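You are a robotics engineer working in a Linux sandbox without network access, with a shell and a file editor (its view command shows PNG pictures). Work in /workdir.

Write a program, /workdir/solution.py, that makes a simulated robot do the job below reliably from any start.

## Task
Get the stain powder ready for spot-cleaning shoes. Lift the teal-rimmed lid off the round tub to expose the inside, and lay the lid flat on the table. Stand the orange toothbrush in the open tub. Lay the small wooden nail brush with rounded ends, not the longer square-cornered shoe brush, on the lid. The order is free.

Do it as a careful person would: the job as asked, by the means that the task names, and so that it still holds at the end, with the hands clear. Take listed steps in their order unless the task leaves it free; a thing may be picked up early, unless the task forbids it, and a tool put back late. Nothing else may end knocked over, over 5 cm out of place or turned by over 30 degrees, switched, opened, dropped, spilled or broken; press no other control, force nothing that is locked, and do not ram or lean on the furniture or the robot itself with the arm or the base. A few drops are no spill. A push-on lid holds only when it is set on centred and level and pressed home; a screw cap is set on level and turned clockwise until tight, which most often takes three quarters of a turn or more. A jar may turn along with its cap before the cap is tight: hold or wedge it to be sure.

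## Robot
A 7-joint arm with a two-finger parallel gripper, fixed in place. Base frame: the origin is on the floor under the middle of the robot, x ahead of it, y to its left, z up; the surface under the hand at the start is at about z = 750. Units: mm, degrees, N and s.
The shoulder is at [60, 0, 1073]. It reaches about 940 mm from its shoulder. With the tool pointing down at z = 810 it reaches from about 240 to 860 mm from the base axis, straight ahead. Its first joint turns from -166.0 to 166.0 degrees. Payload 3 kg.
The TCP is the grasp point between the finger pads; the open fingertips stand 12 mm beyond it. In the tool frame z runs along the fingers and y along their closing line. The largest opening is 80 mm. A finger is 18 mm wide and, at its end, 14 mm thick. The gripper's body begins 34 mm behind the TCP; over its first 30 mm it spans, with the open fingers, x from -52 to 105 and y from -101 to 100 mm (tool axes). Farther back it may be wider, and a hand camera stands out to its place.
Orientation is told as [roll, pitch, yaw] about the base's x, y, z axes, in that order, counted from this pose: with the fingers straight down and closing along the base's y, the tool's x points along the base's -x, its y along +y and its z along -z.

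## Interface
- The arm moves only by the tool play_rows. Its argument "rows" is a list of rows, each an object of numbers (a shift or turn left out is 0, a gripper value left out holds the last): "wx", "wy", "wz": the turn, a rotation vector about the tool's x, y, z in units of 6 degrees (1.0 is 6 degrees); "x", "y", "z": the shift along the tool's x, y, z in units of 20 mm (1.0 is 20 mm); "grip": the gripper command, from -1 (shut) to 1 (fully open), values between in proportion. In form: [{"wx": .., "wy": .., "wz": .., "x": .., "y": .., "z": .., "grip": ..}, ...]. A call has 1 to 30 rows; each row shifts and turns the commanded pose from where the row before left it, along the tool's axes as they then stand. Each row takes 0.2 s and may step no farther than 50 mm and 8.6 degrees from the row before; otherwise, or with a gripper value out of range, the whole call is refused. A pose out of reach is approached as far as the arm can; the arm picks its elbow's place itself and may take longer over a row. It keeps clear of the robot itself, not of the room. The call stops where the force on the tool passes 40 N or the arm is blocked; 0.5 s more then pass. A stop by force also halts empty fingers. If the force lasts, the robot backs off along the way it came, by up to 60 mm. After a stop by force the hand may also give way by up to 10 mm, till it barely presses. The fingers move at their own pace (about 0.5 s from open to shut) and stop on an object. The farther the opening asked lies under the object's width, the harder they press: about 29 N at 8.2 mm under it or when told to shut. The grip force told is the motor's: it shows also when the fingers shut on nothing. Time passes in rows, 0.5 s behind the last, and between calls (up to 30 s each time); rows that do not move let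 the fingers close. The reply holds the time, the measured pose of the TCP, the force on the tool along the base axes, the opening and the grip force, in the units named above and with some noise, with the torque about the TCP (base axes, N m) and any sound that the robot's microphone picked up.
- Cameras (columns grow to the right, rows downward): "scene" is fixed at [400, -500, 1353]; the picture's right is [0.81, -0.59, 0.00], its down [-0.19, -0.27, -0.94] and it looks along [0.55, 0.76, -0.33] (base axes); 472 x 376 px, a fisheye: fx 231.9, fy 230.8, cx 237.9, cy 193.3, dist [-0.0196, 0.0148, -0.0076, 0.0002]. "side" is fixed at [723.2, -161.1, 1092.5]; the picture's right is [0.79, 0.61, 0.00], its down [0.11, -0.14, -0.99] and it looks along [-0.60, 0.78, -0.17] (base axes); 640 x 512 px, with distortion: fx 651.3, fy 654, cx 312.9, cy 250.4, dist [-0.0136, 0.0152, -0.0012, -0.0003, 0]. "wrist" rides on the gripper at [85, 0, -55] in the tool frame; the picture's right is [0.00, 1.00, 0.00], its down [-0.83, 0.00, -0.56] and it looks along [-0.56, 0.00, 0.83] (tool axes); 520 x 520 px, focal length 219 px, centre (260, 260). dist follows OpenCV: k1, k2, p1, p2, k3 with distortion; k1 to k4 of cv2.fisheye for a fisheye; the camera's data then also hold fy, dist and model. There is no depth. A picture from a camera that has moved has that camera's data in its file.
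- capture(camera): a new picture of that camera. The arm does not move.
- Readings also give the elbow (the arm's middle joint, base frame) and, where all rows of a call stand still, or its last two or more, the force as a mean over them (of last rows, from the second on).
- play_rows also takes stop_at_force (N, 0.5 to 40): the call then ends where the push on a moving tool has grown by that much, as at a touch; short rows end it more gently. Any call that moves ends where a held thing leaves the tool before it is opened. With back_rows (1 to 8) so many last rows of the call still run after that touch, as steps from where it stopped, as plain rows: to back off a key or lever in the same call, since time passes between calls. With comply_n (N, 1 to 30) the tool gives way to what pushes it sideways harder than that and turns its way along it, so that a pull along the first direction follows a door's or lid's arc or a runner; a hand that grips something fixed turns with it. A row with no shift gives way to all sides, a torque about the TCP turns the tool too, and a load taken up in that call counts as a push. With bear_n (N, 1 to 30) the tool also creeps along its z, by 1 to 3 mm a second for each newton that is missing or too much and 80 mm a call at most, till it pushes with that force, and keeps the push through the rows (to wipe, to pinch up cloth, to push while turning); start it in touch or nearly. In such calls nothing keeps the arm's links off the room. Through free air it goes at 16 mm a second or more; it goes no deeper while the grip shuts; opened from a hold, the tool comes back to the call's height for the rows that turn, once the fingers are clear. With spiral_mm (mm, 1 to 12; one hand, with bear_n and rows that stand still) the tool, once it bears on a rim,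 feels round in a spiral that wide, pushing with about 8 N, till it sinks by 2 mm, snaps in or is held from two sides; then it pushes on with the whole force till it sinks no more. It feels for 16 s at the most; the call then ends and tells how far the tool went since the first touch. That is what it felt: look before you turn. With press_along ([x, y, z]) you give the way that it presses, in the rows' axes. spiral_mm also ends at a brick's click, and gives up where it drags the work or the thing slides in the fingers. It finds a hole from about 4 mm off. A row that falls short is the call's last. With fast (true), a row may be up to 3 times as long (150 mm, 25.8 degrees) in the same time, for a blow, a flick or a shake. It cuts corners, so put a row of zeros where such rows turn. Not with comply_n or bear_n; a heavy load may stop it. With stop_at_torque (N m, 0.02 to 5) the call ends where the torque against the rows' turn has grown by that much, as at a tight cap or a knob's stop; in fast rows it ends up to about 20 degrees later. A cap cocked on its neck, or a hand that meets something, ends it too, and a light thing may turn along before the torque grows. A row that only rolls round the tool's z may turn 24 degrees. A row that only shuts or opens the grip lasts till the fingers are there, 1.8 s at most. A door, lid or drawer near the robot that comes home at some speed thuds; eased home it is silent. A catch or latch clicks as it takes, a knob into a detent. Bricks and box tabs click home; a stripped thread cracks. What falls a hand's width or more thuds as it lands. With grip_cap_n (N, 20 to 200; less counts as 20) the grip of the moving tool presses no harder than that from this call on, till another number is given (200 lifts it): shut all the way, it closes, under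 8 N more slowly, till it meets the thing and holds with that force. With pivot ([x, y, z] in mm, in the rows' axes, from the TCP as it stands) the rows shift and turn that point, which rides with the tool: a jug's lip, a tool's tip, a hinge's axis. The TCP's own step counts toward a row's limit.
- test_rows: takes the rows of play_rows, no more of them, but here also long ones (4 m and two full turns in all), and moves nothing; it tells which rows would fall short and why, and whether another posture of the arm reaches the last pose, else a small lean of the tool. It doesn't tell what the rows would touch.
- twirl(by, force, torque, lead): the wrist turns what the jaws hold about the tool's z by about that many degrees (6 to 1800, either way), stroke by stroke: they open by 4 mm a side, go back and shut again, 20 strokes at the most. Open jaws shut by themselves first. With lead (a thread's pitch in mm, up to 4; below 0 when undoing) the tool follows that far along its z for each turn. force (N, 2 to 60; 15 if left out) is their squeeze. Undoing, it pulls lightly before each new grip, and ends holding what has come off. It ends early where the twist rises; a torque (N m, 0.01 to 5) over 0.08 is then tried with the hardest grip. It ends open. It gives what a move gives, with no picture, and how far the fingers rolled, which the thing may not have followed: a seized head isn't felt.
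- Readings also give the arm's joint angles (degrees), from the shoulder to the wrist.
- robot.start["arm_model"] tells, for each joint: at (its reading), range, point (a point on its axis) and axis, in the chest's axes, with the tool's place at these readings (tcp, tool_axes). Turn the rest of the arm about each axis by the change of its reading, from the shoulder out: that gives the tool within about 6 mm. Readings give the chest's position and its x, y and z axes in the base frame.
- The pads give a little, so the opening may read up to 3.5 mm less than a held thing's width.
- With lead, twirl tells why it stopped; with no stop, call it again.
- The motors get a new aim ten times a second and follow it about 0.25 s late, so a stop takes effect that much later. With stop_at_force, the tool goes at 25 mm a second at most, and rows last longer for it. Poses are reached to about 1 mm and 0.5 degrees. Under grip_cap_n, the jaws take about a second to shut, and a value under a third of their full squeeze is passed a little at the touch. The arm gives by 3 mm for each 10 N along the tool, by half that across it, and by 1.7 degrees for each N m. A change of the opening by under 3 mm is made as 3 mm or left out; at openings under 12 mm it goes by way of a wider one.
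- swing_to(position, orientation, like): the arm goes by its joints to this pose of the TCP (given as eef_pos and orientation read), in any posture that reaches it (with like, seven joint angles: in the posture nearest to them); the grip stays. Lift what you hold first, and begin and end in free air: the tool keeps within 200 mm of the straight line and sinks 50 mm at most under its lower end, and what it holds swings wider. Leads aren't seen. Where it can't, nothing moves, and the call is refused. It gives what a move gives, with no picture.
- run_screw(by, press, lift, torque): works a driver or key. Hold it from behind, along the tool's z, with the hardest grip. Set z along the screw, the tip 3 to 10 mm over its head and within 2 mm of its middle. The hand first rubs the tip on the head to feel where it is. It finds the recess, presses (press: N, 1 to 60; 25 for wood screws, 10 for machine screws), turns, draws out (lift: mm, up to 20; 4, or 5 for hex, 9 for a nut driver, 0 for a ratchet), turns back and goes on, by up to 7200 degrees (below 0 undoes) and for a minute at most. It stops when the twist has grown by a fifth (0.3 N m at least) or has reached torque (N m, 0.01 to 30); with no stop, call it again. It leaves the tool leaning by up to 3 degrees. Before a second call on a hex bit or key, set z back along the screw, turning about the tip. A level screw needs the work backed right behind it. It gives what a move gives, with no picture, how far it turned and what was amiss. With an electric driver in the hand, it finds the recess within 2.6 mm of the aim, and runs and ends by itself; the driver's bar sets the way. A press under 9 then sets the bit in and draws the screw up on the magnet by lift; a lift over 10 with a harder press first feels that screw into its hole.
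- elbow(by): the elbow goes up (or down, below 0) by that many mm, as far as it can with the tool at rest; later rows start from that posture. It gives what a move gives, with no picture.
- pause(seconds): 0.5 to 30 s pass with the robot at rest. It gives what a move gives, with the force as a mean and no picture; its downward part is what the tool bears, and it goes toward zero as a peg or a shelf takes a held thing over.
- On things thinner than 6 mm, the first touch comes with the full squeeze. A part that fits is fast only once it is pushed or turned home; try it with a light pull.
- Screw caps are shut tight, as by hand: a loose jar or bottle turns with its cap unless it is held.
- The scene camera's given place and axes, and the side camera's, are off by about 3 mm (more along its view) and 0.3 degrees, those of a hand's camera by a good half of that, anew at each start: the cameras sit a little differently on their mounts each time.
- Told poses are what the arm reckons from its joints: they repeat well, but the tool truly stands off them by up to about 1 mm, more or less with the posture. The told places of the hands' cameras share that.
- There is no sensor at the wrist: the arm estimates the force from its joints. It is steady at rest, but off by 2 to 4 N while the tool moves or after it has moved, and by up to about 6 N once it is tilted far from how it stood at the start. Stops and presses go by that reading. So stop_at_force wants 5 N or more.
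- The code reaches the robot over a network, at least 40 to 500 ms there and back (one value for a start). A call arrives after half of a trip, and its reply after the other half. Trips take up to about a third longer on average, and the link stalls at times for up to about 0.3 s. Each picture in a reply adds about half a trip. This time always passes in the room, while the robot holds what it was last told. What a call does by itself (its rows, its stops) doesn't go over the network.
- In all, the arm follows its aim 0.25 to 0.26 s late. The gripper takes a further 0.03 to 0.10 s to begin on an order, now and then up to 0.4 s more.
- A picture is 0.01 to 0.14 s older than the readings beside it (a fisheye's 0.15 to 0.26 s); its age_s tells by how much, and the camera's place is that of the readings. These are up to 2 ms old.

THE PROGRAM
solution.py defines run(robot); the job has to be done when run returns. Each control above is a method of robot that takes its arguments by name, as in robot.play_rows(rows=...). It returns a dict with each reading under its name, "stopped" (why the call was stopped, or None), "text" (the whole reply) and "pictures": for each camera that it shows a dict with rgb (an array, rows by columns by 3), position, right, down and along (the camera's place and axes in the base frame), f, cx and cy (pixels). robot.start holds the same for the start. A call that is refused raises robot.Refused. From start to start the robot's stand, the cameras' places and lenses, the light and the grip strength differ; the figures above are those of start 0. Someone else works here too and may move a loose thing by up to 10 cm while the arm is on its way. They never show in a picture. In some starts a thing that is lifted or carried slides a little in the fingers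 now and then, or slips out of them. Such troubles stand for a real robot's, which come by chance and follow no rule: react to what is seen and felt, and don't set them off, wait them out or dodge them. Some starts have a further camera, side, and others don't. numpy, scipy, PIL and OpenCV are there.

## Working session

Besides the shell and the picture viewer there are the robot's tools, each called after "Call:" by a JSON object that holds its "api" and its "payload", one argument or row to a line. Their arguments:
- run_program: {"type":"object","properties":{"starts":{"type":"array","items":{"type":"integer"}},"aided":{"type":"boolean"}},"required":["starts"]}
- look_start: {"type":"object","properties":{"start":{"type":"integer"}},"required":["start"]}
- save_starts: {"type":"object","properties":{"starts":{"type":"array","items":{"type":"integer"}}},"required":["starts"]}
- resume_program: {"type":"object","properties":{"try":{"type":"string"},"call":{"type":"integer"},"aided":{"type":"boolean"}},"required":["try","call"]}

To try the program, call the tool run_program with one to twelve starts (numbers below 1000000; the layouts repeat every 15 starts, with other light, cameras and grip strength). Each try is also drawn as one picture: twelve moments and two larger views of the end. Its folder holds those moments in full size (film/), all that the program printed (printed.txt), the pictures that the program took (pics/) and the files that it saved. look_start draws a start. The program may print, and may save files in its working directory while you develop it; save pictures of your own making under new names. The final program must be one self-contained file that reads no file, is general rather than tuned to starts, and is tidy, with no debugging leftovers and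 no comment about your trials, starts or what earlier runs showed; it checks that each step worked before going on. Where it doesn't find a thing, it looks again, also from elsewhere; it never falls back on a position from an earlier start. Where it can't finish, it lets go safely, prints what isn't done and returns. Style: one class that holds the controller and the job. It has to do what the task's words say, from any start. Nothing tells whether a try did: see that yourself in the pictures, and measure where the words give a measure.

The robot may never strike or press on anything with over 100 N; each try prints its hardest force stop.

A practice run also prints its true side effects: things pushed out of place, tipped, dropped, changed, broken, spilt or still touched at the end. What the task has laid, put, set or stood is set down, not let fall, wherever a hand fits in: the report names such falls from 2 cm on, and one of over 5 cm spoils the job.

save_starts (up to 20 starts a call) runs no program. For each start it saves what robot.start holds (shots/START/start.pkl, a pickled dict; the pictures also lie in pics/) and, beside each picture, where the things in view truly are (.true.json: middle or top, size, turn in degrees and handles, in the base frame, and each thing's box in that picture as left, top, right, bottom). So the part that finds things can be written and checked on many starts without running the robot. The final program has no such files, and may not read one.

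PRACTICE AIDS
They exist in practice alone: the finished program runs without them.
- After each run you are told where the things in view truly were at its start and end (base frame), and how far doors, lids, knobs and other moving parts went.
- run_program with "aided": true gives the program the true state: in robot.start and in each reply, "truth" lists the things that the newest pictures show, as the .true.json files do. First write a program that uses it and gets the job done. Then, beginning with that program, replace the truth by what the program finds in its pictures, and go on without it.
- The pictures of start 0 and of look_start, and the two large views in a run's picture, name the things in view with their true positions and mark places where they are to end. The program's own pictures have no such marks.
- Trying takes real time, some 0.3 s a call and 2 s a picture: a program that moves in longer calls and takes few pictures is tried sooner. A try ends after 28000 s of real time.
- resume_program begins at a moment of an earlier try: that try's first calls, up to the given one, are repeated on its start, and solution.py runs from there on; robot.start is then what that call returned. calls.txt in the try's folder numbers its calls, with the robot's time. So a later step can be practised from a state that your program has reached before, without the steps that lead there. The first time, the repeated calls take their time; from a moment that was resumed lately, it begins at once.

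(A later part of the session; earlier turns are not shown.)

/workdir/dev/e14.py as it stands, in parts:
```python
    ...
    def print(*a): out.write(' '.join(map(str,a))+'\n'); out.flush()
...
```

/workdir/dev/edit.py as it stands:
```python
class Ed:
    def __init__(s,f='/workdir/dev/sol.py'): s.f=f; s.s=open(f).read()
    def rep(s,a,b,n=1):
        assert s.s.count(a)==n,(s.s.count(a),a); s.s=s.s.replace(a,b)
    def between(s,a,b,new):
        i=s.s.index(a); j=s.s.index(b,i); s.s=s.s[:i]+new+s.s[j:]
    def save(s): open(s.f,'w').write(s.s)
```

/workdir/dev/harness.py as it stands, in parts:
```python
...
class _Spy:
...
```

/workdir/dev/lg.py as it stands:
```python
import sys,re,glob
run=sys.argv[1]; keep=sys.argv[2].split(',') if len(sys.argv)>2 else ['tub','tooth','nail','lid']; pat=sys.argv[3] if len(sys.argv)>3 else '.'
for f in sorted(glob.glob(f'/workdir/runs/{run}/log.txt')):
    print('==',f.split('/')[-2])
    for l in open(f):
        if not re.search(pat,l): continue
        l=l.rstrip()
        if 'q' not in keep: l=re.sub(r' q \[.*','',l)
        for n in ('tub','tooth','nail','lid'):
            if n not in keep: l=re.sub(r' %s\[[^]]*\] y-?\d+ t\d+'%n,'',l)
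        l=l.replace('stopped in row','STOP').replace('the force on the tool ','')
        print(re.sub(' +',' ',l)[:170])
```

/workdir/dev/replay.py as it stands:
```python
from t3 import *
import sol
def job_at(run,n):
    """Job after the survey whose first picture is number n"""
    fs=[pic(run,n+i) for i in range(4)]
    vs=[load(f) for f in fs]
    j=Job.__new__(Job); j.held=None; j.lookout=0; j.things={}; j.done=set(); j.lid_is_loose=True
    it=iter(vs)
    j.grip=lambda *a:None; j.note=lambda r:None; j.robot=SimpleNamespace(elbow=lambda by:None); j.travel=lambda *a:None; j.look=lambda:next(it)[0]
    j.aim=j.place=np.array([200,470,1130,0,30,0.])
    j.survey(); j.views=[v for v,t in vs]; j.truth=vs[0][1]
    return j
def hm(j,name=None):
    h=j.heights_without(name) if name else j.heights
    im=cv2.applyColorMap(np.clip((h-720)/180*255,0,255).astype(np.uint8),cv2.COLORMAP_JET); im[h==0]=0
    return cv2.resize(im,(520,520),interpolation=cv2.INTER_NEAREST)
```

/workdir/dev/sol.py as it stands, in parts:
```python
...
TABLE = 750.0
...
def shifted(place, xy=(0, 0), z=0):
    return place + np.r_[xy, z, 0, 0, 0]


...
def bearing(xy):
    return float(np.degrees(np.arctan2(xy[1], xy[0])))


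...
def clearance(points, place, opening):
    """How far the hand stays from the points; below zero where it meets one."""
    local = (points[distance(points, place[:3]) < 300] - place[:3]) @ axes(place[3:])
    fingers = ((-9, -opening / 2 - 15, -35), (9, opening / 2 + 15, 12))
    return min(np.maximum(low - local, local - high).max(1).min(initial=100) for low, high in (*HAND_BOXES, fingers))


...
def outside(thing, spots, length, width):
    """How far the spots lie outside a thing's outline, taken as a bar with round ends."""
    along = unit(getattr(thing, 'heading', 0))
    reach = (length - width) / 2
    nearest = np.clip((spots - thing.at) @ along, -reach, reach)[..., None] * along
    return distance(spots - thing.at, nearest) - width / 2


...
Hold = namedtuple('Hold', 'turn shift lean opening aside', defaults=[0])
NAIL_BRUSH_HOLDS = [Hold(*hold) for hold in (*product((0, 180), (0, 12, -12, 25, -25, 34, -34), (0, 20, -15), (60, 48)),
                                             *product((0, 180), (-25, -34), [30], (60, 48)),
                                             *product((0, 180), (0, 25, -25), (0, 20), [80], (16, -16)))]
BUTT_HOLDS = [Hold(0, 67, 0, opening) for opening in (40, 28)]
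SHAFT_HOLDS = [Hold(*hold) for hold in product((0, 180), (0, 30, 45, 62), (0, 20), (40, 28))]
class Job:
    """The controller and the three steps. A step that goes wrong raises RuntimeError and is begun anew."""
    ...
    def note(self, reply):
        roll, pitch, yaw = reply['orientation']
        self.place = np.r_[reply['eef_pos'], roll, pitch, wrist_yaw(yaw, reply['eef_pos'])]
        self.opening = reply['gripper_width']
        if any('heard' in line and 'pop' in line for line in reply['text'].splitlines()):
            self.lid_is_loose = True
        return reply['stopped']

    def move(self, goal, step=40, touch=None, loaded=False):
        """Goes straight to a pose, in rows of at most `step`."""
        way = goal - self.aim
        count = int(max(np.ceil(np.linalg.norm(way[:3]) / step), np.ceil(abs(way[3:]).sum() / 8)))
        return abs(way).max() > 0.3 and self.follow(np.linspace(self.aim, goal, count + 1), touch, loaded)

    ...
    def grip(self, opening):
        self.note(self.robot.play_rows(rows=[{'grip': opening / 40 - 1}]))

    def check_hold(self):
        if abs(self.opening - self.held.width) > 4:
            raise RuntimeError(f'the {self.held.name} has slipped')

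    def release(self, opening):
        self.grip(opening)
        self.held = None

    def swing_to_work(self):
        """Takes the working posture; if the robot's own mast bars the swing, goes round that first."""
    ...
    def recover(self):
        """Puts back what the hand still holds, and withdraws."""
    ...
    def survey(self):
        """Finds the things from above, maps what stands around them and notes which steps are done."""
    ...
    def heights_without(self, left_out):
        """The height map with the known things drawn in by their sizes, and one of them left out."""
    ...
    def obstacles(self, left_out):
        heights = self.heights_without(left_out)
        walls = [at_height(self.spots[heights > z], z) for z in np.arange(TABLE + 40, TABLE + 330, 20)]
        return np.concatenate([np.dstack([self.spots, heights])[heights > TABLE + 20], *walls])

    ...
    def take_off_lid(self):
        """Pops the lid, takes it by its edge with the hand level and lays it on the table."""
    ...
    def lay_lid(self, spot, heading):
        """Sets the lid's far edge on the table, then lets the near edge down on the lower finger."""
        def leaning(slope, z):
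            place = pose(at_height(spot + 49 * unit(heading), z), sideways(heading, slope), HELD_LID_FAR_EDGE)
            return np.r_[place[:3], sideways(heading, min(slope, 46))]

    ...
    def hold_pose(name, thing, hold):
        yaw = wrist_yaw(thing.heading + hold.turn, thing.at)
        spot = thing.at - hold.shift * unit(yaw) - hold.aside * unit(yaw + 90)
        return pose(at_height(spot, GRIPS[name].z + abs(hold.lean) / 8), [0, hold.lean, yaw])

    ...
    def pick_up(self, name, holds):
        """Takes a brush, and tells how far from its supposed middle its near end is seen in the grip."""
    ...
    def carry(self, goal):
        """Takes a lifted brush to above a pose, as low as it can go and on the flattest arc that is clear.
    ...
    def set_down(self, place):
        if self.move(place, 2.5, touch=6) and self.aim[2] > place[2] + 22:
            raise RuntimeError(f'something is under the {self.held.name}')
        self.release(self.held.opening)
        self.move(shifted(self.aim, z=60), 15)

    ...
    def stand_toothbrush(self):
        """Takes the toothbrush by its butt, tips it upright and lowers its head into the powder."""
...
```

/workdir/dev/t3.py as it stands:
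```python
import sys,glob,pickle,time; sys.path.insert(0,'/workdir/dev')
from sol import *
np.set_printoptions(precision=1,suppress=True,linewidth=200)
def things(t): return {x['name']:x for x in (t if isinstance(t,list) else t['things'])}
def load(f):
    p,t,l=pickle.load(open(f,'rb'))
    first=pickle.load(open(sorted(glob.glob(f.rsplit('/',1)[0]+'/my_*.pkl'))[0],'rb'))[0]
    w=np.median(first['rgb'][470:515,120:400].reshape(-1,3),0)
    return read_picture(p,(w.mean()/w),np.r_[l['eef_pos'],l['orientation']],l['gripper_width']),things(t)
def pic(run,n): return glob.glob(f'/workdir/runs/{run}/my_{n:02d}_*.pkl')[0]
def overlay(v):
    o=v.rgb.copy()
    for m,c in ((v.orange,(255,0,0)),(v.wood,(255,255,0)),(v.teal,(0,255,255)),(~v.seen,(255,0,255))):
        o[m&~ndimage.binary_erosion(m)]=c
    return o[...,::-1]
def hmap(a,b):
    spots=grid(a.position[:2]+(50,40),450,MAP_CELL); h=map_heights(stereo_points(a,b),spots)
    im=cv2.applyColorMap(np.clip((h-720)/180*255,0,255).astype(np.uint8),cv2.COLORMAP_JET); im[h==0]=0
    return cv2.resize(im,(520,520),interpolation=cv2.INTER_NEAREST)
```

```bash
cd /workdir/dev && python - <<'EOF'
from edit import Ed
e=Ed()
e.rep("(0, 30, 45, 62), (0, 20), (40, 28))]","(0, 30, 45, 62), [0], (40, 28))]")
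e.save()
EOF
cat > r3.py <<'EOF'
from replay import *
import sys,re
for run in ('042_start28','042_start30','042_start31','042_start32','042_start34'):
    n=[int(f.split('my_')[1][:2]) for f in sorted(glob.glob(f'/workdir/runs/{run}/my_*survey*.pkl'))]
    j=job_at(run,n[int(sys.argv[1])])
    th=j.things['toothbrush']; P=j.obstacles('toothbrush'); a0=th.at.copy()
    h=j.heights_without('toothbrush')
    print(run,a0, sorted(j.things))
    for dx in range(-100,101,10):
        row=''
        for dy in range(-100,101,10):
            if np.hypot(dx,dy)>101: row+=' '; continue
            t=SimpleNamespace(at=a0+(dx,dy),heading=th.heading)
            hh=h[outside(t,j.spots,190,15)<0]
            low=(hh>TABLE+20).mean()>0.05
            def ok(holds):
                for hd in holds:
                    p=j.hold_pose('toothbrush',t,hd)
                    if abs(p[5]-bearing(p)-45)<142 and clearance(P,p,hd.opening)>6: return True
            row+='#' if low else '.' if ok(BUTT_HOLDS) else '+' if ok(SHAFT_HOLDS) else 'X'
        print('%4d'%dx,row)
EOF
python r3.py 8 > /tmp/o.txt; python - <<'EOF'
L=open('/tmp/o.txt').read().split('\n')
B=[L[i*22:(i+1)*22] for i in range(5)]
for r in zip(*B): print(' | '.join(x[:26].ljust(26) for x in r))
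EOF
cd /workdir; cat > dev/tw_holds.py <<'EOF'


def tweak(job, spy):
    def go():
        job.swing_to_work(); job.survey(); job.take_off_lid(); job.survey(); job.stand_toothbrush(); job.survey()
        job.pick_up('nail brush', NAIL_BRUSH_HOLDS)
        p = job.held.origin.copy(); p[:2] = job.things['nail brush'].at + (20, -125)
        job.carry(p); job.set_down(p)
        for h in [Hold(0, 25, 20, 80, -16), Hold(180, -34, 30, 60), Hold(0, 34, -15, 48), Hold(0, -34, 0, 60), Hold(180, -34, -15, 48), Hold(0, -25, 30, 48), Hold(180, -25, 0, 80, -16)]:
            print('hold', tuple(h))
            try:
                job.survey(); job.pick_up('nail brush', [h]); job.set_down(job.held.origin)
            except RuntimeError as e:
                print('Trouble', e); job.recover()
    job.run = go
EOF
cat dev/sol.py dev/harness.py dev/tw_holds.py > solution.py
```

```text
042_start28 [327.4 445.7]  | 042_start30 [379.4 449.8]  | 042_start31 [378.1 397.8]  | 042_start32 [330.3 449.7]  | 042_start34 [375.7 401.4] 
-100          +++          | -100          +++          | -100          +++          | -100          +++          | -100          +++         
 -90       .++++++++       |  -90       .++++++++       |  -90       +++++++++       |  -90       .++++++++       |  -90       .++++++++      
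 -80     ...++++++++++     |  -80     ....+++++++++     |  -80     +++++++++++++     |  -80     ...++++++++++     |  -80     ...++++++++++    
 -70    .....++++++++++    |  -70    ......+++++++++    |  -70    +++++++++++++++    |  -70    .....++++++++++    |  -70    .....++++++++++   
 -60   .......++++++++++   |  -60   ..........+++++++   |  -60   +++++++++++++++++   |  -60   .......++++++++++   |  -60   .......++++++++++  
 -50   .............++++   |  -50   .............++++   |  -50   +++++++++++..++++   |  -50   ............+++++   |  -50   ............+++++  
 -40  ..............+++++  |  -40  ..............+++++  |  -40  ++++++++++++..+++++  |  -40  ..............+++++  |  -40  ..............+++++ 
 -30  ..............+++++  |  -30  ..............+++++  |  -30  ++++++++++++..+++++  |  -30  ..............+++++  |  -30  ..............+++++ 
 -20  ..............+++++  |  -20  ..............+++++  |  -20  ++++++........+++++  |  -20  ..............+++++  |  -20  ..............+++++ 
 -10 ...............++++++ |  -10 ................+++++ |  -10 +++++++.........+++++ |  -10 ...............++++++ |  -10 ...............++++++
   0 ................+++++ |    0 ................+++++ |    0 ++++............+++++ |    0 ................+++++ |    0 ................+++++
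  10 .................++++ |   10 .................++++ |   10 ++++.............++++ |   10 .................++++ |   10 .................++++
  20  .................++  |   20  ...................  |   20  +++...............+  |   20  .................++  |   20  .................++ 
  30  ...................  |   30  ...................  |   30  +++................  |   30  ...................  |   30  ................... 
  40  ...................  |   40  ...................  |   40  +++................  |   40  ...................  |   40  ................... 
  50   .................   |   50   .................   |   50   ++...............   |   50   .................   |   50   .................  
  60   .................   |   60   .................   |   60   .................   |   60   .................   |   60   .................  
  70    ...............    |   70    ...............    |   70    ...............    |   70    ...............    |   70    ...............   
  80     .............     |   80     .............     |   80     .............     |   80     .............     |   80     .............    
  90       .........       |   90       .........       |   90       .........       |   90       .........       |   90       .........      
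 100          ...          |  100          ...          |  100          ...          |  100          ...          |  100          ...         
```

Call:
{"api": "run_program", "payload": {
  "starts": [42],
  "aided": true
}}

```text
start 42: the program crashed; ended at 87 s after 64 calls; force stops 0; side effects: none; picture: runs/044_start42/film.png
truly, at the start (base frame, mm): stain powder tub middle [130.0, 570.0, 813.0], turned 0.0 degrees; toothbrush middle [330.0, 450.0, 758.0], turned 0.0 degrees; nail brush middle [310.0, 580.0, 767.0], turned 0.0 degrees; lid middle [130.0, 570.0, 874.0], turned 0.0 degrees; front box flap middle [-235.0, 630.0, 954.0], turned to 0.1 degrees (shut -245.0, open 0.0); tan sandal middle [-123.0, 809.0, 971.0], turned 71.0 degrees; navy deck shoe middle [-163.0, 780.0, 870.0], turned 87.0 degrees; navy deck shoe middle [-345.0, 772.0, 879.0], turned -85.0 degrees; red trainer middle [-238.0, 854.0, 943.0], turned 76.0 degrees; black trainer middle [-278.0, 877.0, 1009.0], turned 78.0 degrees; right box flap middle [-46.0, 844.0, 955.0], turned to 0.1 degrees (shut -255.0, open 0.0); cardboard box middle [-237.0, 836.0, 894.0], turned 0.0 degrees; leather shoe middle [-254.0, 886.0, 863.0], turned -88.0 degrees
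truly, at the end (base frame, mm): stain powder tub middle [120.0, 574.0, 813.0], turned 1.0 degrees; toothbrush middle [381.0, 407.0, 758.0], turned -1.0 degrees; nail brush middle [310.0, 580.0, 767.0], turned 0.0 degrees; lid middle [53.0, 432.0, 755.0], turned 1.0 degrees; scrubber handle middle [421.0, 661.0, 803.0], turned to 14.9 degrees (shut 0.0, open 80.0); scrubber pad middle [451.0, 721.0, 759.0]; white scrubber middle [455.0, 728.0, 778.0], turned 63.0 degrees; wooden shoe brush middle [585.0, 665.0, 767.0], turned 58.0 degrees; cream charging lead middle [502.0, 795.0, 850.0]
truly, parts that move: front box flap turns from -245 (shut) to 0 (open) degrees: 0.1 at the start, 0.1 to 0.1 on the way, 0.1 at the end; right box flap turns from -255 (shut) to 0 (open) degrees: 0.1 at the start, 0.1 to 0.1 on the way, 0.1 at the end; scrubber handle turns from 0 (shut) to 80 (open) degrees: 14.9 at the start, 14.9 to 14.9 on the way, 14.9 at the end
Traceback (most recent call last):
  File "solution.py", line 900, in run
    try: job.run()
         ~~~~~~~^^
  File "solution.py", line 906, in go
    job.swing_to_work(); job.survey(); job.take_off_lid(); job.survey(); job.stand_toothbrush(); job.survey()
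                                                                         ~~~~~~~~~~~~~~~~~~~~^^
  File "solution.py", line 809, in stand_toothbrush
    end = self.pick_up('toothbrush', BUTT_HOLDS)
  File "solution.py", line 708, in pick_up
    raise RuntimeError(f'the fingers missed the {name}')
RuntimeError: the fingers missed the toothbrush
```

```bash
cd /workdir && python - <<'EOF'
s=open('dev/tw_holds.py').read()
s=s.replace("""job.take_off_lid(); job.survey(); job.stand_toothbrush(); job.survey()
        job.pick_up('nail brush', NAIL_BRUSH_HOLDS)
""","""
        def retry(f):
            for _ in range(5):
                try: job.survey(); return f()
                except RuntimeError as e: print('Trouble', e); job.recover()
        retry(job.take_off_lid); retry(job.stand_toothbrush); retry(lambda: job.pick_up('nail brush', NAIL_BRUSH_HOLDS))
""").replace("job.things['nail brush'].at + (20, -125)","job.things['tub'].at + (220, -115)").replace("job.swing_to_work(); job.survey(); ","job.swing_to_work()")
open('dev/tw_holds.py','w').write(s)
EOF
cat dev/sol.py dev/harness.py dev/tw_holds.py > solution.py; cd dev; python - <<'EOF'
from replay import *
run='042_start31'
n=[int(f.split('my_')[1][:2]) for f in sorted(glob.glob(f'/workdir/runs/{run}/my_*survey*.pkl'))]
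j=job_at(run,n[8]); print(j.spots[0,0])
cv2.imwrite('v.png',np.hstack([overlay(j.views[1]),hm(j),hm(j,'toothbrush')]))
EOF
```

```text
[-169.6   23.3]
```

Call:
{"api": "run_program", "payload": {
  "starts": [28],
  "aided": true
}}

```text
start 28: the program ran to its end; ended at 391 s after 286 calls; force stops 0; side effects: none; picture: runs/045_start28/film.png
truly, at the start (base frame, mm): stain powder tub middle [130.0, 570.0, 813.0], turned 0.0 degrees; toothbrush middle [330.0, 450.0, 758.0], turned 0.0 degrees; nail brush middle [310.0, 580.0, 767.0], turned 0.0 degrees; lid middle [130.0, 570.0, 874.0], turned 0.0 degrees; scrubber handle middle [421.0, 661.0, 803.0], turned to 14.9 degrees (shut 0.0, open 80.0)
truly, at the end (base frame, mm): stain powder tub middle [121.0, 573.0, 813.0], turned 0.0 degrees; toothbrush middle [89.0, 586.0, 848.0], turned -25.0 degrees; nail brush middle [379.0, 443.0, 767.0], turned -8.0 degrees; lid middle [57.0, 431.0, 755.0], turned 1.0 degrees; scrubber handle middle [421.0, 661.0, 803.0], turned to 14.9 degrees (shut 0.0, open 80.0); white scrubber middle [455.0, 728.0, 778.0], turned 63.0 degrees; scrubber pad middle [451.0, 721.0, 759.0]; wooden shoe brush middle [585.0, 665.0, 767.0], turned 58.0 degrees; cream charging lead middle [502.0, 795.0, 850.0]
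truly, parts that move: scrubber handle turns from 0 (shut) to 80 (open) degrees: 14.9 at the start, 14.9 to 14.9 on the way, 14.9 at the end; right box flap turns from -255 (shut) to 0 (open) degrees: 0.1 at the start, 0.1 to 0.1 on the way, 0.1 at the end; front box flap turns from -245 (shut) to 0 (open) degrees: 0.1 at the start, 0.1 to 0.1 on the way, 0.1 at the end
Trouble the nail brush is no longer where it was
hold (0, 25, 20, 80, -16)
hold (180, -34, 30, 60, 0)
hold (0, 34, -15, 48, 0)
Trouble stopped in row 8: the held thing left the tool; the commanded pose is 
hold (0, -34, 0, 60, 0)
Trouble stopped in row 4: the held thing left the tool; the commanded pose is 
hold (180, -34, -15, 48, 0)
Trouble stopped in row 4: the held thing left the tool; the commanded pose is 
hold (0, -25, 30, 48, 0)
hold (180, -25, 0, 80, -16)
```

View /workdir/dev/v.png

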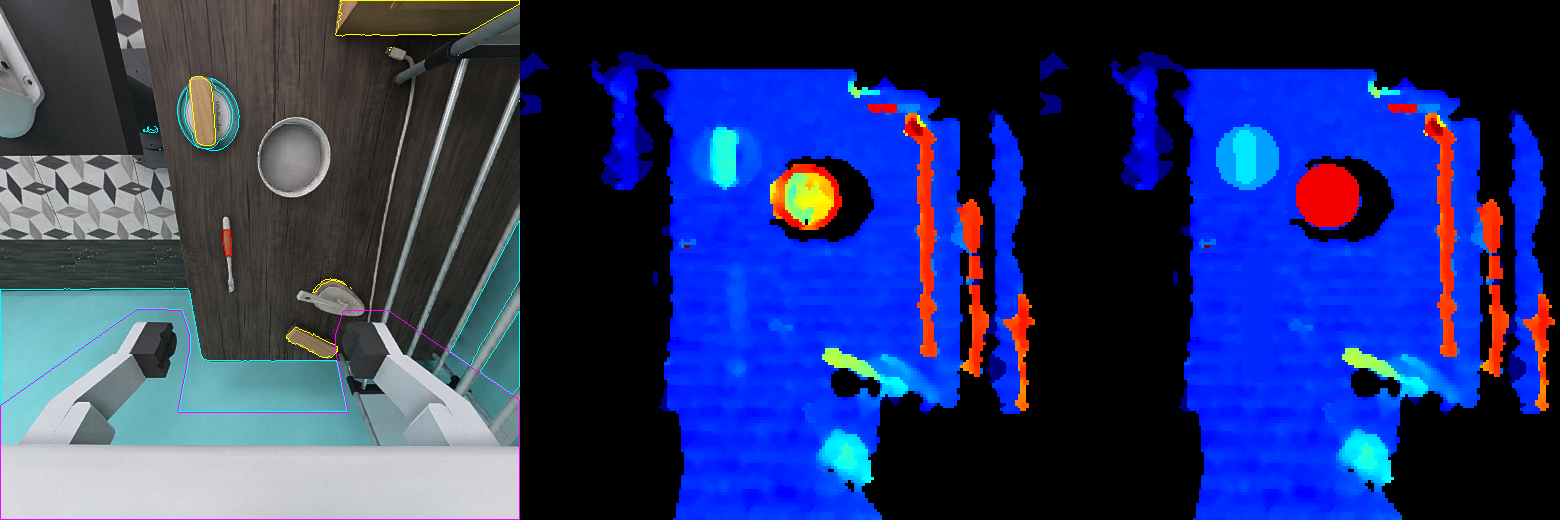

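```bash
cd /workdir && python dev/lg.py "045_start28" nail 'PRINT|pick_up.*w |lift:|set_down' | cut -c1-150 | tail -48
```

```text
116 lift:730 154.8 [333,564,815,0,20,178] w 35.9 nail[366,564,808] y0 t0 HELD[28,-1,18] 
118 set_down:764 163.7 [338,455,777,0,20,178] w 35.6 nail[371,455,770] y-1 t0 HELD[29,-1,18] 
119 set_down:766 164.7 [338,455,777,0,20,178] w 59.6 nail[371,455,767] y1 t0 HELD[28,-1,21] 
120 set_down:767 166.1 [337,454,836,0,20,178] w 59.6 nail[371,455,767] y1 t0 
PRINT hold (0, 25, 20, 80, -16)
138 pick_up:700 190.5 [343,470,775,0,20,0] w 79.6 nail[371,455,767] y1 t0 
139 pick_up:704 191.7 [343,470,775,0,20,0] w 36.6 nail[374,467,767] y-6 t0 
141 lift:730 193.4 [342,470,815,0,20,0] w 35.0 nail[373,468,788] y-4 t0 HELD[-38,-2,15] 
142 set_down:764 196.1 [343,470,794,0,20,0] w 35.0 nail[374,468,767] y-4 t0 HELD[-38,-2,15] STOP 11: changed by as much 
143 set_down:766 197.5 [343,470,794,0,20,0] w 79.6 nail[374,468,767] y-4 t0 HELD[-38,-2,15] 
144 set_down:767 198.9 [343,470,854,0,20,0] w 79.6 nail[374,468,767] y-4 t0 
PRINT hold (180, -34, 30, 60, 0)
162 pick_up:700 222.9 [343,470,777,0,30,176] w 59.6 nail[374,468,767] y-4 t0 
163 pick_up:704 224.4 [343,470,777,0,30,176] w 35.4 nail[374,468,767] y-4 t0 
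165 lift:730 226.1 [342,470,817,0,30,176] w 35.4 nail[374,468,807] y-4 t0 HELD[22,-1,24] 
166 set_down:764 229.9 [344,470,776,0,30,176] w 35.4 nail[375,468,767] y-4 t0 HELD[23,-1,24] 
167 set_down:766 230.7 [344,470,776,0,30,176] w 59.6 nail[375,468,767] y-4 t0 HELD[22,-1,24] 
168 set_down:767 232.1 [344,470,836,0,30,176] w 59.6 nail[375,468,767] y-4 t0 
PRINT hold (0, 34, -15, 48, 0)
187 pick_up:700 257.9 [335,467,774,0,-15,-4] w 47.6 nail[375,468,767] y-4 t0 
188 pick_up:704 259.4 [335,467,774,0,-15,-4] w 35.4 nail[375,465,767] y-2 t0 
190 lift:730 261.2 [335,466,814,0,-15,-4] w 35.4 nail[376,465,807] y-2 t0 HELD[-38,2,17] 
191 set_down:764 263.0 [335,468,798,0,-15,-4] w 0.0 nail[377,465,767] y-4 t0 HELD[-33,1,40] STOP 8: the held thing left the tool; the commande 
PRINT Trouble STOP 8: the held thing left the tool; the commanded pose is now the measured one
PRINT hold (0, -34, 0, 60, 0)
211 pick_up:700 287.2 [409,461,774,0,0,-4] w 59.8 nail[377,465,767] y-3 t0 
212 pick_up:704 288.2 [409,461,774,0,0,-4] w 35.6 nail[376,463,767] y-4 t0 
214 lift:730 290.0 [409,460,814,0,0,-4] w 0.0 nail[376,462,767] y-5 t0 HELD[33,0,47] STOP 4: the held thing left the tool; the commande 
PRINT Trouble STOP 4: the held thing left the tool; the commanded pose is now the measured one
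PRINT hold (180, -34, -15, 48, 0)
234 pick_up:700 318.2 [342,466,774,0,-15,174] w 47.8 nail[376,462,767] y-5 t0 
235 pick_up:704 319.2 [342,466,774,0,-15,174] w 35.6 nail[376,463,767] y-5 t0 
237 lift:730 320.9 [342,466,814,0,-15,174] w 0.0 nail[377,462,767] y-7 t0 HELD[46,0,37] STOP 4: the held thing left the tool; the commande 
PRINT Trouble STOP 4: the held thing left the tool; the commanded pose is now the measured one
PRINT hold (0, -25, 30, 48, 0)
257 pick_up:700 348.7 [398,456,777,0,30,-7] w 48.1 nail[377,462,767] y-7 t0 
258 pick_up:704 349.7 [398,456,777,0,30,-7] w 35.6 nail[376,460,767] y-8 t0 
260 lift:730 351.4 [399,456,817,0,30,-7] w 35.6 nail[376,459,807] y-8 t0 HELD[15,1,20] 
261 set_down:764 355.2 [398,456,777,0,30,-7] w 35.6 nail[375,460,767] y-8 t0 HELD[15,1,20] 
262 set_down:766 356.2 [398,456,777,0,30,-7] w 47.6 nail[375,460,767] y-8 t0 HELD[15,1,20] 
263 set_down:767 357.8 [398,456,837,0,30,-7] w 47.6 nail[375,460,767] y-8 t0 
PRINT hold (180, -25, 0, 80, -16)
280 pick_up:700 382.1 [349,447,773,0,0,172] w 79.6 nail[375,460,767] y-8 t0 
281 pick_up:704 383.3 [349,447,773,0,0,172] w 35.4 nail[379,443,767] y-8 t0 
283 lift:730 385.0 [349,446,813,0,0,172] w 35.4 nail[380,442,807] y-8 t0 HELD[31,0,6] 
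284 set_down:764 388.8 [349,447,774,0,0,172] w 35.4 nail[379,443,767] y-8 t0 HELD[30,-1,7] 
285 set_down:766 389.8 [349,447,774,0,0,172] w 79.6 nail[379,443,767] y-8 t0 HELD[30,-1,7] 
286 set_down:767 391.2 [349,447,833,0,0,172] w 79.6 nail[379,443,767] y-8 t0 
```

```bash
cd /workdir && sed -i 's/for h in \[.*\]:/for h in [Hold(0, 34, -15, 48), Hold(0, -34, 0, 60), Hold(180, -34, -15, 48), Hold(0, 25, 20, 80, -16), Hold(0, 0, 0, 60)]:/' dev/tw_holds.py && cat dev/sol.py dev/harness.py dev/tw_holds.py > solution.py
```

```text
(no output)
```

Call:
{"api": "run_program", "payload": {
  "starts": [26,31],
  "aided": true
}}

```text
start 26: the program ran to its end; ended at 293 s after 209 calls; force stops 0; side effects: none; picture: runs/046_start26/film.png
truly, at the start (base frame, mm): stain powder tub middle [130.0, 570.0, 813.0], turned 0.0 degrees; toothbrush middle [330.0, 450.0, 758.0], turned 0.0 degrees; nail brush middle [310.0, 580.0, 767.0], turned 0.0 degrees; lid middle [130.0, 570.0, 874.0], turned 0.0 degrees
truly, at the end (base frame, mm): stain powder tub middle [124.0, 573.0, 813.0], turned 0.0 degrees; toothbrush middle [94.0, 589.0, 848.0], turned -27.0 degrees; nail brush middle [349.0, 475.0, 767.0], turned -1.0 degrees; lid middle [69.0, 430.0, 755.0], turned 0.0 degrees; scrubber handle middle [421.0, 661.0, 803.0], turned to 14.9 degrees (shut 0.0, open 80.0); white scrubber middle [455.0, 728.0, 778.0], turned 63.0 degrees; scrubber pad middle [451.0, 721.0, 759.0]; wooden shoe brush middle [585.0, 665.0, 767.0], turned 58.0 degrees; cream charging lead middle [502.0, 795.0, 850.0]
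truly, parts that move: scrubber handle turns from 0 (shut) to 80 (open) degrees: 14.9 at the start, 14.9 to 14.9 on the way, 14.9 at the end; right box flap turns from -255 (shut) to 0 (open) degrees: 0.1 at the start, 0.1 to 0.1 on the way, 0.1 at the end; front box flap turns from -245 (shut) to 0 (open) degrees: 0.1 at the start, 0.1 to 0.1 on the way, 0.1 at the end
hold (0, 34, -15, 48, 0)
hold (0, -34, 0, 60, 0)
Trouble the hand has no room at the nail brush
hold (180, -34, -15, 48, 0)
hold (0, 25, 20, 80, -16)
hold (0, 0, 0, 60, 0)

start 31: the program ran to its end; ended at 432 s after 341 calls; force stops 0; side effects: none; picture: runs/046_start31/film.png
truly, at the start (base frame, mm): stain powder tub middle [180.0, 520.0, 813.0], turned 0.0 degrees; toothbrush middle [380.0, 400.0, 758.0], turned 0.0 degrees; nail brush middle [360.0, 530.0, 767.0], turned 0.0 degrees; lid middle [180.0, 520.0, 874.0], turned 0.0 degrees; scrubber handle middle [471.0, 611.0, 803.0], turned to 14.9 degrees (shut 0.0, open 80.0)
truly, at the end (base frame, mm): stain powder tub middle [172.0, 523.0, 813.0], turned 0.0 degrees; toothbrush middle [141.0, 538.0, 848.0], turned -35.0 degrees; nail brush middle [388.0, 404.0, 767.0], turned 9.0 degrees; lid middle [93.0, 377.0, 755.0], turned 129.0 degrees; scrubber handle middle [471.0, 611.0, 803.0], turned to 14.9 degrees (shut 0.0, open 80.0); white scrubber middle [505.0, 678.0, 778.0], turned 63.0 degrees; scrubber pad middle [501.0, 671.0, 759.0]; wooden shoe brush middle [635.0, 615.0, 767.0], turned 58.0 degrees; cream charging lead middle [552.0, 745.0, 850.0]
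truly, parts that move: scrubber handle turns from 0 (shut) to 80 (open) degrees: 14.9 at the start, 14.9 to 14.9 on the way, 14.9 at the end; right box flap turns from -255 (shut) to 0 (open) degrees: 0.1 at the start, 0.1 to 0.1 on the way, 0.1 at the end; front box flap turns from -245 (shut) to 0 (open) degrees: 0.1 at the start, 0.1 to 0.1 on the way, 0.1 at the end
Trouble stopped in row 5: the held thing left the tool; the commanded pose is 
Trouble stopped in row 4: the held thing left the tool; the commanded pose is 
Trouble stopped in row 4: the held thing left the tool; the commanded pose is 
Trouble stopped in row 4: the held thing left the tool; the commanded pose is 
Trouble stopped in row 4: the held thing left the tool; the commanded pose is 
hold (0, 34, -15, 48, 0)
hold (0, -34, 0, 60, 0)
hold (180, -34, -15, 48, 0)
Trouble stopped in row 1: the held thing left the tool; the commanded pose is 
hold (0, 25, 20, 80, -16)
hold (0, 0, 0, 60, 0)
```

```bash
cd /workdir && python dev/lg.py "046_start31" lid,tub 'PRINT|STOP|lift_lid|lay_lid|push_lid|pinch' | cut -c1-170 | head -70
```

```text
== 046_start31
24 lift_lid:575 29.6 [260,490,881,90,0,70] w 0.0 tub[174,522,813] y0 t0 lid[175,522,875] y0 t0 
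25 pinch_lid:565 30.6 [260,490,881,90,0,70] w 35.8 tub[174,522,813] y0 t0 lid[175,522,875] y0 t0 
26 pinch_lid:566 33.5 [232,501,881,90,0,70] w 35.8 tub[173,523,813] y0 t0 lid[174,523,875] y0 t0 
27 pinch_lid:567 34.5 [232,501,881,90,0,71] w 8.6 tub[172,523,813] y0 t0 lid[172,523,878] y0 t3 
28 lift_lid:578 35.5 [231,501,889,90,0,71] w 8.6 tub[172,523,813] y0 t0 lid[172,523,886] y0 t3 HELD[-2,-3,63] 
29 lift_lid:578 37.0 [247,495,889,90,0,71] w 8.6 tub[172,523,813] y0 t0 lid[188,518,886] y0 t3 HELD[-2,-4,63] 
30 lift_lid:578 38.0 [247,496,881,91,0,71] w 8.6 tub[172,523,813] y0 t0 lid[188,518,880] y0 t0 HELD[-2,-2,63] 
31 pinch_lid:565 39.0 [247,495,881,90,0,71] w 39.7 tub[172,523,813] y0 t0 lid[188,517,878] y0 t7 HELD[-1,-3,63] 
32 pinch_lid:566 40.6 [234,500,881,90,0,71] w 39.7 tub[172,523,813] y0 t0 lid[188,517,878] y0 t7 HELD[-1,-3,49] 
33 pinch_lid:567 41.6 [234,500,881,90,0,71] w 9.0 tub[172,523,813] y0 t0 lid[188,518,880] y0 t0 HELD[-2,-1,49] 
34 lift_lid:580 43.1 [233,500,903,90,0,71] w 9.0 tub[172,523,813] y0 t0 lid[187,518,901] y0 t1 HELD[-2,-2,50] 
35 lay_lid:632 45.1 [109,381,903,90,0,71] w 8.6 tub[172,523,813] y0 t0 lid[62,399,899] y0 t3 HELD[-1,-4,50] 
36 lay_lid:633 46.9 [35,408,864,44,0,71] w 9.6 tub[172,523,813] y0 t0 lid[13,416,816] y17 t61 HELD[0,-17,50] 
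37 lay_lid:637 48.1 [37,407,863,45,0,71] w 8.3 tub[172,523,813] y0 t0 lid[27,405,805] y44 t84 HELD[6,-35,47] STOP 3: changed by as much a 
38 lay_lid:637 49.2 [37,407,863,44,0,71] w 8.6 tub[172,523,813] y0 t0 lid[28,405,805] y43 t84 HELD[5,-35,47] STOP 3: changed by as much a 
39 lay_lid:637 50.3 [37,408,863,44,0,71] w 8.6 tub[172,523,813] y0 t0 lid[26,405,805] y38 t82 HELD[6,-34,48] STOP 2: changed by as much a 
40 lay_lid:638 51.9 [36,407,863,44,0,71] w 79.7 tub[172,523,813] y0 t0 lid[45,399,801] y5 t63 HELD[5,-51,37] 
41 lay_lid:640 56.6 [83,389,798,44,0,71] w 79.7 tub[172,523,813] y0 t0 lid[75,387,765] y-8 t11 
42 lay_lid:640 58.0 [80,390,783,22,0,71] w 79.7 tub[172,523,813] y0 t0 lid[74,388,766] y-8 t12 
43 lay_lid:640 60.0 [106,381,783,22,0,71] w 79.7 tub[172,523,813] y0 t0 lid[101,381,766] y-11 t11 
PRINT Trouble STOP 5: the held thing left the tool; the commanded pose is now the measured one
PRINT Trouble STOP 4: the held thing left the tool; the commanded pose is now the measured one
PRINT Trouble STOP 4: the held thing left the tool; the commanded pose is now the measured one
PRINT Trouble STOP 4: the held thing left the tool; the commanded pose is now the measured one
PRINT Trouble STOP 4: the held thing left the tool; the commanded pose is now the measured one
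PRINT hold (0, 34, -15, 48, 0)
PRINT hold (0, -34, 0, 60, 0)
PRINT hold (180, -34, -15, 48, 0)
PRINT Trouble STOP 1: the held thing left the tool; the commanded pose is now the measured one
PRINT hold (0, 25, 20, 80, -16)
PRINT hold (0, 0, 0, 60, 0)
```

```bash
cd /workdir && grep -n "" runs/046_start31/log.txt | sed -n 43,56p | cut -c1-200; python dev/lg.py "046_start31" lid,tooth,nail 'PRINT|STOP' | cut -c1-200 | sed -n 5,20p; python dev/lg.py "046_start26" lid 'lay_lid' | cut -c1-170
```

```text
43:43 lay_lid:640 60.0 [106,381,783,22,0,71] w 79.7  tub[172,523,813] y0 t0 tooth[380,400,758] y0 t0 nail[360,530,767] y0 t0 lid[101,381,766] y-11 t11   q [60,16,21,152,62,18,-50]
44:44 survey:443 60.8 [106,381,783,22,0,71] w 79.7  tub[172,523,813] y0 t0 tooth[380,400,758] y0 t0 nail[360,530,767] y0 t0 lid[101,381,766] y-11 t12   q [60,16,21,152,62,18,-50]
45:45 survey:446 63.4 [104,380,1008,22,0,71] w 79.7  tub[172,523,813] y0 t0 tooth[380,400,758] y0 t0 nail[360,530,767] y0 t0 lid[93,377,755] y129 t179   q [59,-25,16,154,35,54,-19]
46:46 survey:446 66.5 [237,425,1154,0,8,0] w 79.7  tub[172,523,813] y0 t0 tooth[380,400,758] y0 t0 nail[360,530,767] y0 t0 lid[93,377,755] y129 t180   q [35,-17,25,122,15,77,55]
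47:47 survey:448 67.4 [237,425,1154,0,8,0] w 79.7  tub[172,523,813] y0 t0 tooth[380,400,758] y0 t0 nail[360,530,767] y0 t0 lid[93,377,755] y129 t180   q [35,-17,25,123,15,77,55]
48:48 survey:449 PIC my_05_survey  tub[172,523,813] y0 t0 tooth[380,400,758] y0 t0 nail[360,530,767] y0 t0 lid[93,377,755] y129 t180
49:49 survey:446 68.5 [237,475,1154,0,8,0] w 79.7  tub[172,523,813] y0 t0 tooth[380,400,758] y0 t0 nail[360,530,767] y0 t0 lid[93,377,755] y129 t180   q [35,-9,29,114,12,77,61]
50:50 survey:449 PIC my_06_survey  tub[172,523,813] y0 t0 tooth[380,400,758] y0 t0 nail[360,530,767] y0 t0 lid[93,377,755] y129 t180
51:51 survey:446 69.7 [236,510,1154,0,8,0] w 79.7  tub[172,523,813] y0 t0 tooth[380,400,758] y0 t0 nail[360,530,767] y0 t0 lid[93,377,755] y129 t180   q [36,-2,31,108,9,76,65]
52:52 survey:449 PIC my_07_survey  tub[172,523,813] y0 t0 tooth[380,400,758] y0 t0 nail[360,530,767] y0 t0 lid[93,377,755] y129 t180
53:53 survey:446 71.0 [206,470,1131,0,30,0] w 79.7  tub[172,523,813] y0 t0 tooth[380,400,758] y0 t0 nail[360,530,767] y0 t0 lid[93,377,755] y129 t180   q [34,-4,27,115,28,85,54]
54:54 survey:449 PIC my_08_survey  tub[172,523,813] y0 t0 tooth[380,400,758] y0 t0 nail[360,530,767] y0 t0 lid[93,377,755] y129 t180
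55:55 hover_over:683 73.0 [207,470,1130,0,30,0] w 39.7  tub[172,523,813] y0 t0 tooth[380,400,758] y0 t0 nail[360,530,767] y0 t0 lid[93,377,755] y129 t180   q [34,-4,27,115,28,85,54]
56:56 hover_over:685 74.8 [311,400,1010,0,0,-1] w 39.7  tub[172,523,813] y0 t0 tooth[380,400,758] y0 t0 nail[360,530,767] y0 t0 lid[93,377,755] y129 t180   q [29,-9,27,138,6,50,54]
PRINT Trouble STOP 4: the held thing left the tool; the commanded pose is now the measured one
PRINT Trouble STOP 4: the held thing left the tool; the commanded pose is now the measured one
PRINT hold (0, 34, -15, 48, 0)
PRINT hold (0, -34, 0, 60, 0)
PRINT hold (180, -34, -15, 48, 0)
PRINT Trouble STOP 1: the held thing left the tool; the commanded pose is now the measured one
PRINT hold (0, 25, 20, 80, -16)
PRINT hold (0, 0, 0, 60, 0)
== 046_start26
35 lay_lid:632 47.3 [124,407,903,90,0,67] w 8.9 lid[78,426,900] y0 t3 HELD[0,-3,50] 
36 lay_lid:633 49.3 [52,438,863,44,0,67] w 8.9 lid[22,450,825] y9 t49 HELD[0,-3,50] 
37 lay_lid:637 51.2 [67,431,848,44,0,67] w 8.9 lid[36,444,811] y10 t49 HELD[0,-2,50] 
38 lay_lid:637 52.8 [80,426,841,44,0,67] w 8.9 lid[49,438,803] y10 t49 HELD[1,-2,50] 
39 lay_lid:637 54.3 [91,421,832,44,0,67] w 8.9 lid[60,434,795] y9 t48 HELD[0,-1,50] 
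40 lay_lid:638 55.6 [91,421,832,44,0,67] w 79.9 lid[67,431,780] y2 t27 HELD[0,-17,55] 
41 lay_lid:640 58.1 [98,418,799,44,0,67] w 79.9 lid[68,430,763] y0 t8 
42 lay_lid:640 59.6 [96,419,784,22,0,67] w 79.9 lid[69,430,755] y0 t0 
43 lay_lid:640 61.6 [121,408,784,22,0,67] w 79.9 lid[69,430,755] y0 t0 
```

```bash
cd /workdir/dev && python - <<'EOF'
from edit import Ed
e=Ed()
e.between("        self.move(leaning(72, TABLE + 10), 15)","        self.release(80)",'''        self.move(leaning(90, TABLE + 12), 15)
        self.check_hold()
        # Swinging round the far edge's place rights a lid that has sagged in the fingers.
        for slope, gap in ((80, 8), (70, 7), (62, 6), (54, 4)):
            self.move(leaning(slope, TABLE + gap), 4, touch=20)
        self.move(leaning(46, TABLE + 1), 4, touch=10)
''')
e.save()
EOF
cat > tw_lid.py <<'EOF'


def run(robot):
    spy = _Spy(robot); job = Job.__new__(Job); job.robot = spy; spy.job = job
    job.gain = np.ones(3); job.lid_is_loose = True; job.lookout = 0; job.things = {}; job.done = set()
    job.note(robot.start); job.aim = job.place
    job.held = SimpleNamespace(name='lid', width=9.0, origin=job.place, opening=40)
    try: job.lay_lid(np.array([54.2, 399.9]), 161)
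    except RuntimeError as e: print(e)
    job.move(shifted(job.aim, z=150), 25)
EOF
cd ..; cat dev/sol.py dev/harness.py dev/tw_lid.py > solution.py; sed -n 33,38p runs/046_start31/calls.txt | cut -c1-160
```

```text
33 41.6 s play_rows
34 43.1 s play_rows
35 45.1 s play_rows
36 46.9 s play_rows
37 48.1 s play_rows
38 49.2 s play_rows
```

Call:
{"api": "resume_program", "payload": {
  "try": "046_start31",
  "call": 35,
  "aided": true
}}

```text
start 31: the program ran to its end; ended at 65 s after 12 calls; force stops 0; side effects: none; picture: runs/047_start31/film.png
truly, at the start (base frame, mm): stain powder tub middle [180.0, 520.0, 813.0], turned 0.0 degrees; toothbrush middle [380.0, 400.0, 758.0], turned 0.0 degrees; nail brush middle [360.0, 530.0, 767.0], turned 0.0 degrees; lid middle [180.0, 520.0, 874.0], turned 0.0 degrees; scrubber handle middle [471.0, 611.0, 803.0], turned to 14.9 degrees (shut 0.0, open 80.0)
truly, at the end (base frame, mm): stain powder tub middle [172.0, 523.0, 813.0], turned 0.0 degrees; toothbrush middle [380.0, 400.0, 758.0], turned 0.0 degrees; nail brush middle [360.0, 530.0, 767.0], turned 0.0 degrees; lid middle [56.0, 398.0, 755.0], turned 1.0 degrees; front box flap middle [-185.0, 580.0, 954.0], turned to 0.1 degrees (shut -245.0, open 0.0); charging lead plug middle [19.0, 695.0, 753.0], turned -105.0 degrees; right box flap middle [4.0, 794.0, 955.0], turned to 0.1 degrees (shut -255.0, open 0.0)
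truly, parts that move: scrubber handle turns from 0 (shut) to 80 (open) degrees: 14.9 at the start, 14.9 to 14.9 on the way, 14.9 at the end; right box flap turns from -255 (shut) to 0 (open) degrees: 0.1 at the start, 0.1 to 0.1 on the way, 0.1 at the end; front box flap turns from -245 (shut) to 0 (open) degrees: 0.1 at the start, 0.1 to 0.1 on the way, 0.1 at the end
```

```bash
cd /workdir && python dev/lg.py "047_start31" lid '.' | cut -c1-170
```

```text
== 047_start31
1 lay_lid:632 45.9 [109,382,903,90,0,71] w 8.6 lid[62,399,899] y0 t3 HELD[-1,-4,50] 
2 lay_lid:633 48.1 [4,418,870,44,0,71] w 8.6 lid[-26,428,831] y10 t49 HELD[0,-5,50] 
3 lay_lid:637 49.7 [21,412,865,44,0,71] w 8.6 lid[-10,422,825] y10 t49 HELD[0,-5,51] 
4 lay_lid:637 51.3 [38,406,860,44,0,71] w 8.6 lid[7,416,820] y10 t49 HELD[0,-4,52] 
5 lay_lid:637 52.7 [51,401,853,44,0,71] w 8.6 lid[20,411,814] y10 t49 HELD[0,-4,51] 
6 lay_lid:637 54.2 [63,397,844,44,0,71] w 8.6 lid[33,407,805] y10 t49 HELD[0,-5,50] 
7 lay_lid:638 55.8 [74,393,832,44,0,71] w 9.0 lid[43,403,794] y9 t47 HELD[1,-3,50] 
8 lay_lid:639 57.0 [75,393,832,44,0,71] w 80.0 lid[54,399,781] y3 t28 HELD[1,-20,51] 
9 lay_lid:641 59.4 [82,390,800,44,0,71] w 80.0 lid[56,398,764] y1 t10 
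10 lay_lid:641 60.8 [78,391,784,22,0,71] w 80.0 lid[56,398,755] y1 t0 
11 lay_lid:641 62.8 [106,382,785,22,0,71] w 80.0 lid[56,398,755] y1 t0 
12 run:912 64.5 [106,382,935,22,0,71] w 80.0 lid[56,398,755] y1 t0 
```

```bash
cd /workdir && cat > dev/tw_lid.py <<'EOF'


def run(robot):
    spy = _Spy(robot); job = Job.__new__(Job); job.robot = spy; spy.job = job
    job.gain = np.ones(3); job.lid_is_loose = True; job.lookout = 0; job.things = {}; job.done = set()
    job.note(robot.start); job.aim = job.place
    job.held = SimpleNamespace(name='lid', width=9.0, origin=job.place, opening=40)
    check = job.check_hold
    def sag():
        # drag the foot backward on the table under load
        h = 161; start = job.aim.copy()
        job.move(shifted(job.aim, z=-20), 10)
        job.note(spy.play_rows(rows=[{'grip': 12.2 / 40 - 1}, {'grip': -1}]))
        job.grip(0)
        job.move(start, 5)
    job.check_hold = sag
    try: job.lay_lid(np.array([54.2, 399.9]), 161)
    except RuntimeError as e: print(e)
    job.move(shifted(job.aim, z=150), 25)
EOF
cat dev/sol.py dev/harness.py dev/tw_lid.py > solution.py
```

```text
(no output)
```

Call:
{"api": "resume_program", "payload": {
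  "try": "046_start31",
  "call": 35,
  "aided": true
}}

```text
start 31: the program ran to its end; ended at 69 s after 16 calls; force stops 0; side effects: none; picture: runs/048_start31/film.png
truly, at the start (base frame, mm): stain powder tub middle [180.0, 520.0, 813.0], turned 0.0 degrees; toothbrush middle [380.0, 400.0, 758.0], turned 0.0 degrees; nail brush middle [360.0, 530.0, 767.0], turned 0.0 degrees; lid middle [180.0, 520.0, 874.0], turned 0.0 degrees; scrubber handle middle [471.0, 611.0, 803.0], turned to 14.9 degrees (shut 0.0, open 80.0)
truly, at the end (base frame, mm): stain powder tub middle [172.0, 523.0, 813.0], turned 0.0 degrees; toothbrush middle [380.0, 400.0, 758.0], turned 0.0 degrees; nail brush middle [360.0, 530.0, 767.0], turned 0.0 degrees; lid middle [49.0, 401.0, 755.0], turned -2.0 degrees; front box flap middle [-185.0, 580.0, 954.0], turned to 0.1 degrees (shut -245.0, open 0.0); charging lead plug middle [19.0, 695.0, 753.0], turned -105.0 degrees; right box flap middle [4.0, 794.0, 955.0], turned to 0.1 degrees (shut -255.0, open 0.0)
truly, parts that move: scrubber handle turns from 0 (shut) to 80 (open) degrees: 14.9 at the start, 14.9 to 14.9 on the way, 14.9 at the end; front box flap turns from -245 (shut) to 0 (open) degrees: 0.1 at the start, 0.1 to 0.1 on the way, 0.1 at the end; right box flap turns from -255 (shut) to 0 (open) degrees: 0.1 at the start, 0.1 to 0.1 on the way, 0.1 at the end
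```

```bash
cd /workdir && python dev/lg.py "048_start31" lid '.' | cut -c1-170
```

```text
== 048_start31
1 lay_lid:632 45.9 [109,382,903,90,0,71] w 8.6 lid[62,399,899] y0 t3 HELD[-1,-4,50] 
2 lay_lid:633 48.1 [4,418,870,44,0,71] w 8.6 lid[-25,429,831] y9 t49 HELD[-1,-5,50] 
3 sag:914 49.2 [3,418,850,44,0,71] w 8.6 lid[-26,428,810] y9 t49 HELD[-1,-5,50] 
4 sag:915 50.4 [3,418,850,44,0,71] w 8.6 lid[-24,427,800] y13 t58 HELD[0,-14,56] 
5 sag:916 51.2 [3,418,850,44,0,71] w 8.6 lid[-24,427,800] y13 t58 HELD[0,-14,56] 
6 sag:917 52.6 [3,418,870,44,0,71] w 8.6 lid[-24,428,820] y13 t58 HELD[-1,-14,56] 
7 lay_lid:637 54.2 [21,411,865,44,0,71] w 8.6 lid[-7,422,815] y13 t58 HELD[-1,-13,56] 
8 lay_lid:637 55.8 [38,406,860,44,0,71] w 8.6 lid[10,416,811] y13 t58 HELD[-1,-13,56] 
9 lay_lid:637 57.1 [51,401,854,44,0,71] w 8.6 lid[23,411,805] y13 t58 HELD[-1,-13,56] 
10 lay_lid:637 58.7 [64,397,845,44,0,71] w 8.6 lid[32,408,798] y10 t54 HELD[0,-9,57] 
11 lay_lid:638 60.3 [76,393,834,45,0,71] w 9.0 lid[39,406,793] y6 t45 HELD[0,-1,56] 
12 lay_lid:639 61.9 [76,393,834,45,0,71] w 80.0 lid[49,402,779] y1 t26 HELD[0,-19,59] 
13 lay_lid:641 64.3 [81,390,798,44,0,71] w 80.0 lid[49,401,755] y-2 t0 
14 lay_lid:641 65.7 [78,391,783,21,0,71] w 80.0 lid[49,401,755] y-2 t0 
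15 lay_lid:641 67.7 [105,381,783,21,0,71] w 80.0 lid[49,401,755] y-2 t0 
16 run:921 69.4 [103,382,934,22,0,71] w 80.0 lid[49,401,755] y-2 t0 
```

```bash
cd /workdir && sed -i 's/z=-20), 10/z=-7), 10/' dev/tw_lid.py && cat dev/sol.py dev/harness.py dev/tw_lid.py > solution.py
```

```text
(no output)
```

Call:
{"api": "resume_program", "payload": {
  "try": "046_start31",
  "call": 35,
  "aided": true
}}

```text
start 31: the program ran to its end; ended at 68 s after 16 calls; force stops 0; side effects: none; picture: runs/049_start31/film.png
truly, at the start (base frame, mm): stain powder tub middle [180.0, 520.0, 813.0], turned 0.0 degrees; toothbrush middle [380.0, 400.0, 758.0], turned 0.0 degrees; nail brush middle [360.0, 530.0, 767.0], turned 0.0 degrees; lid middle [180.0, 520.0, 874.0], turned 0.0 degrees; scrubber handle middle [471.0, 611.0, 803.0], turned to 14.9 degrees (shut 0.0, open 80.0)
truly, at the end (base frame, mm): stain powder tub middle [172.0, 523.0, 813.0], turned 0.0 degrees; toothbrush middle [380.0, 400.0, 758.0], turned 0.0 degrees; nail brush middle [360.0, 530.0, 767.0], turned 0.0 degrees; lid middle [0.0, 418.0, 755.0], turned 3.0 degrees; front box flap middle [-185.0, 580.0, 954.0], turned to 0.1 degrees (shut -245.0, open 0.0); charging lead plug middle [19.0, 695.0, 753.0], turned -105.0 degrees; right box flap middle [4.0, 794.0, 955.0], turned to 0.1 degrees (shut -255.0, open 0.0); scrubber handle middle [471.0, 611.0, 803.0], turned to 14.9 degrees (shut 0.0, open 80.0)
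truly, parts that move: scrubber handle turns from 0 (shut) to 80 (open) degrees: 14.9 at the start, 14.9 to 14.9 on the way, 14.9 at the end; front box flap turns from -245 (shut) to 0 (open) degrees: 0.1 at the start, 0.1 to 0.1 on the way, 0.1 at the end; right box flap turns from -255 (shut) to 0 (open) degrees: 0.1 at the start, 0.1 to 0.1 on the way, 0.1 at the end
```

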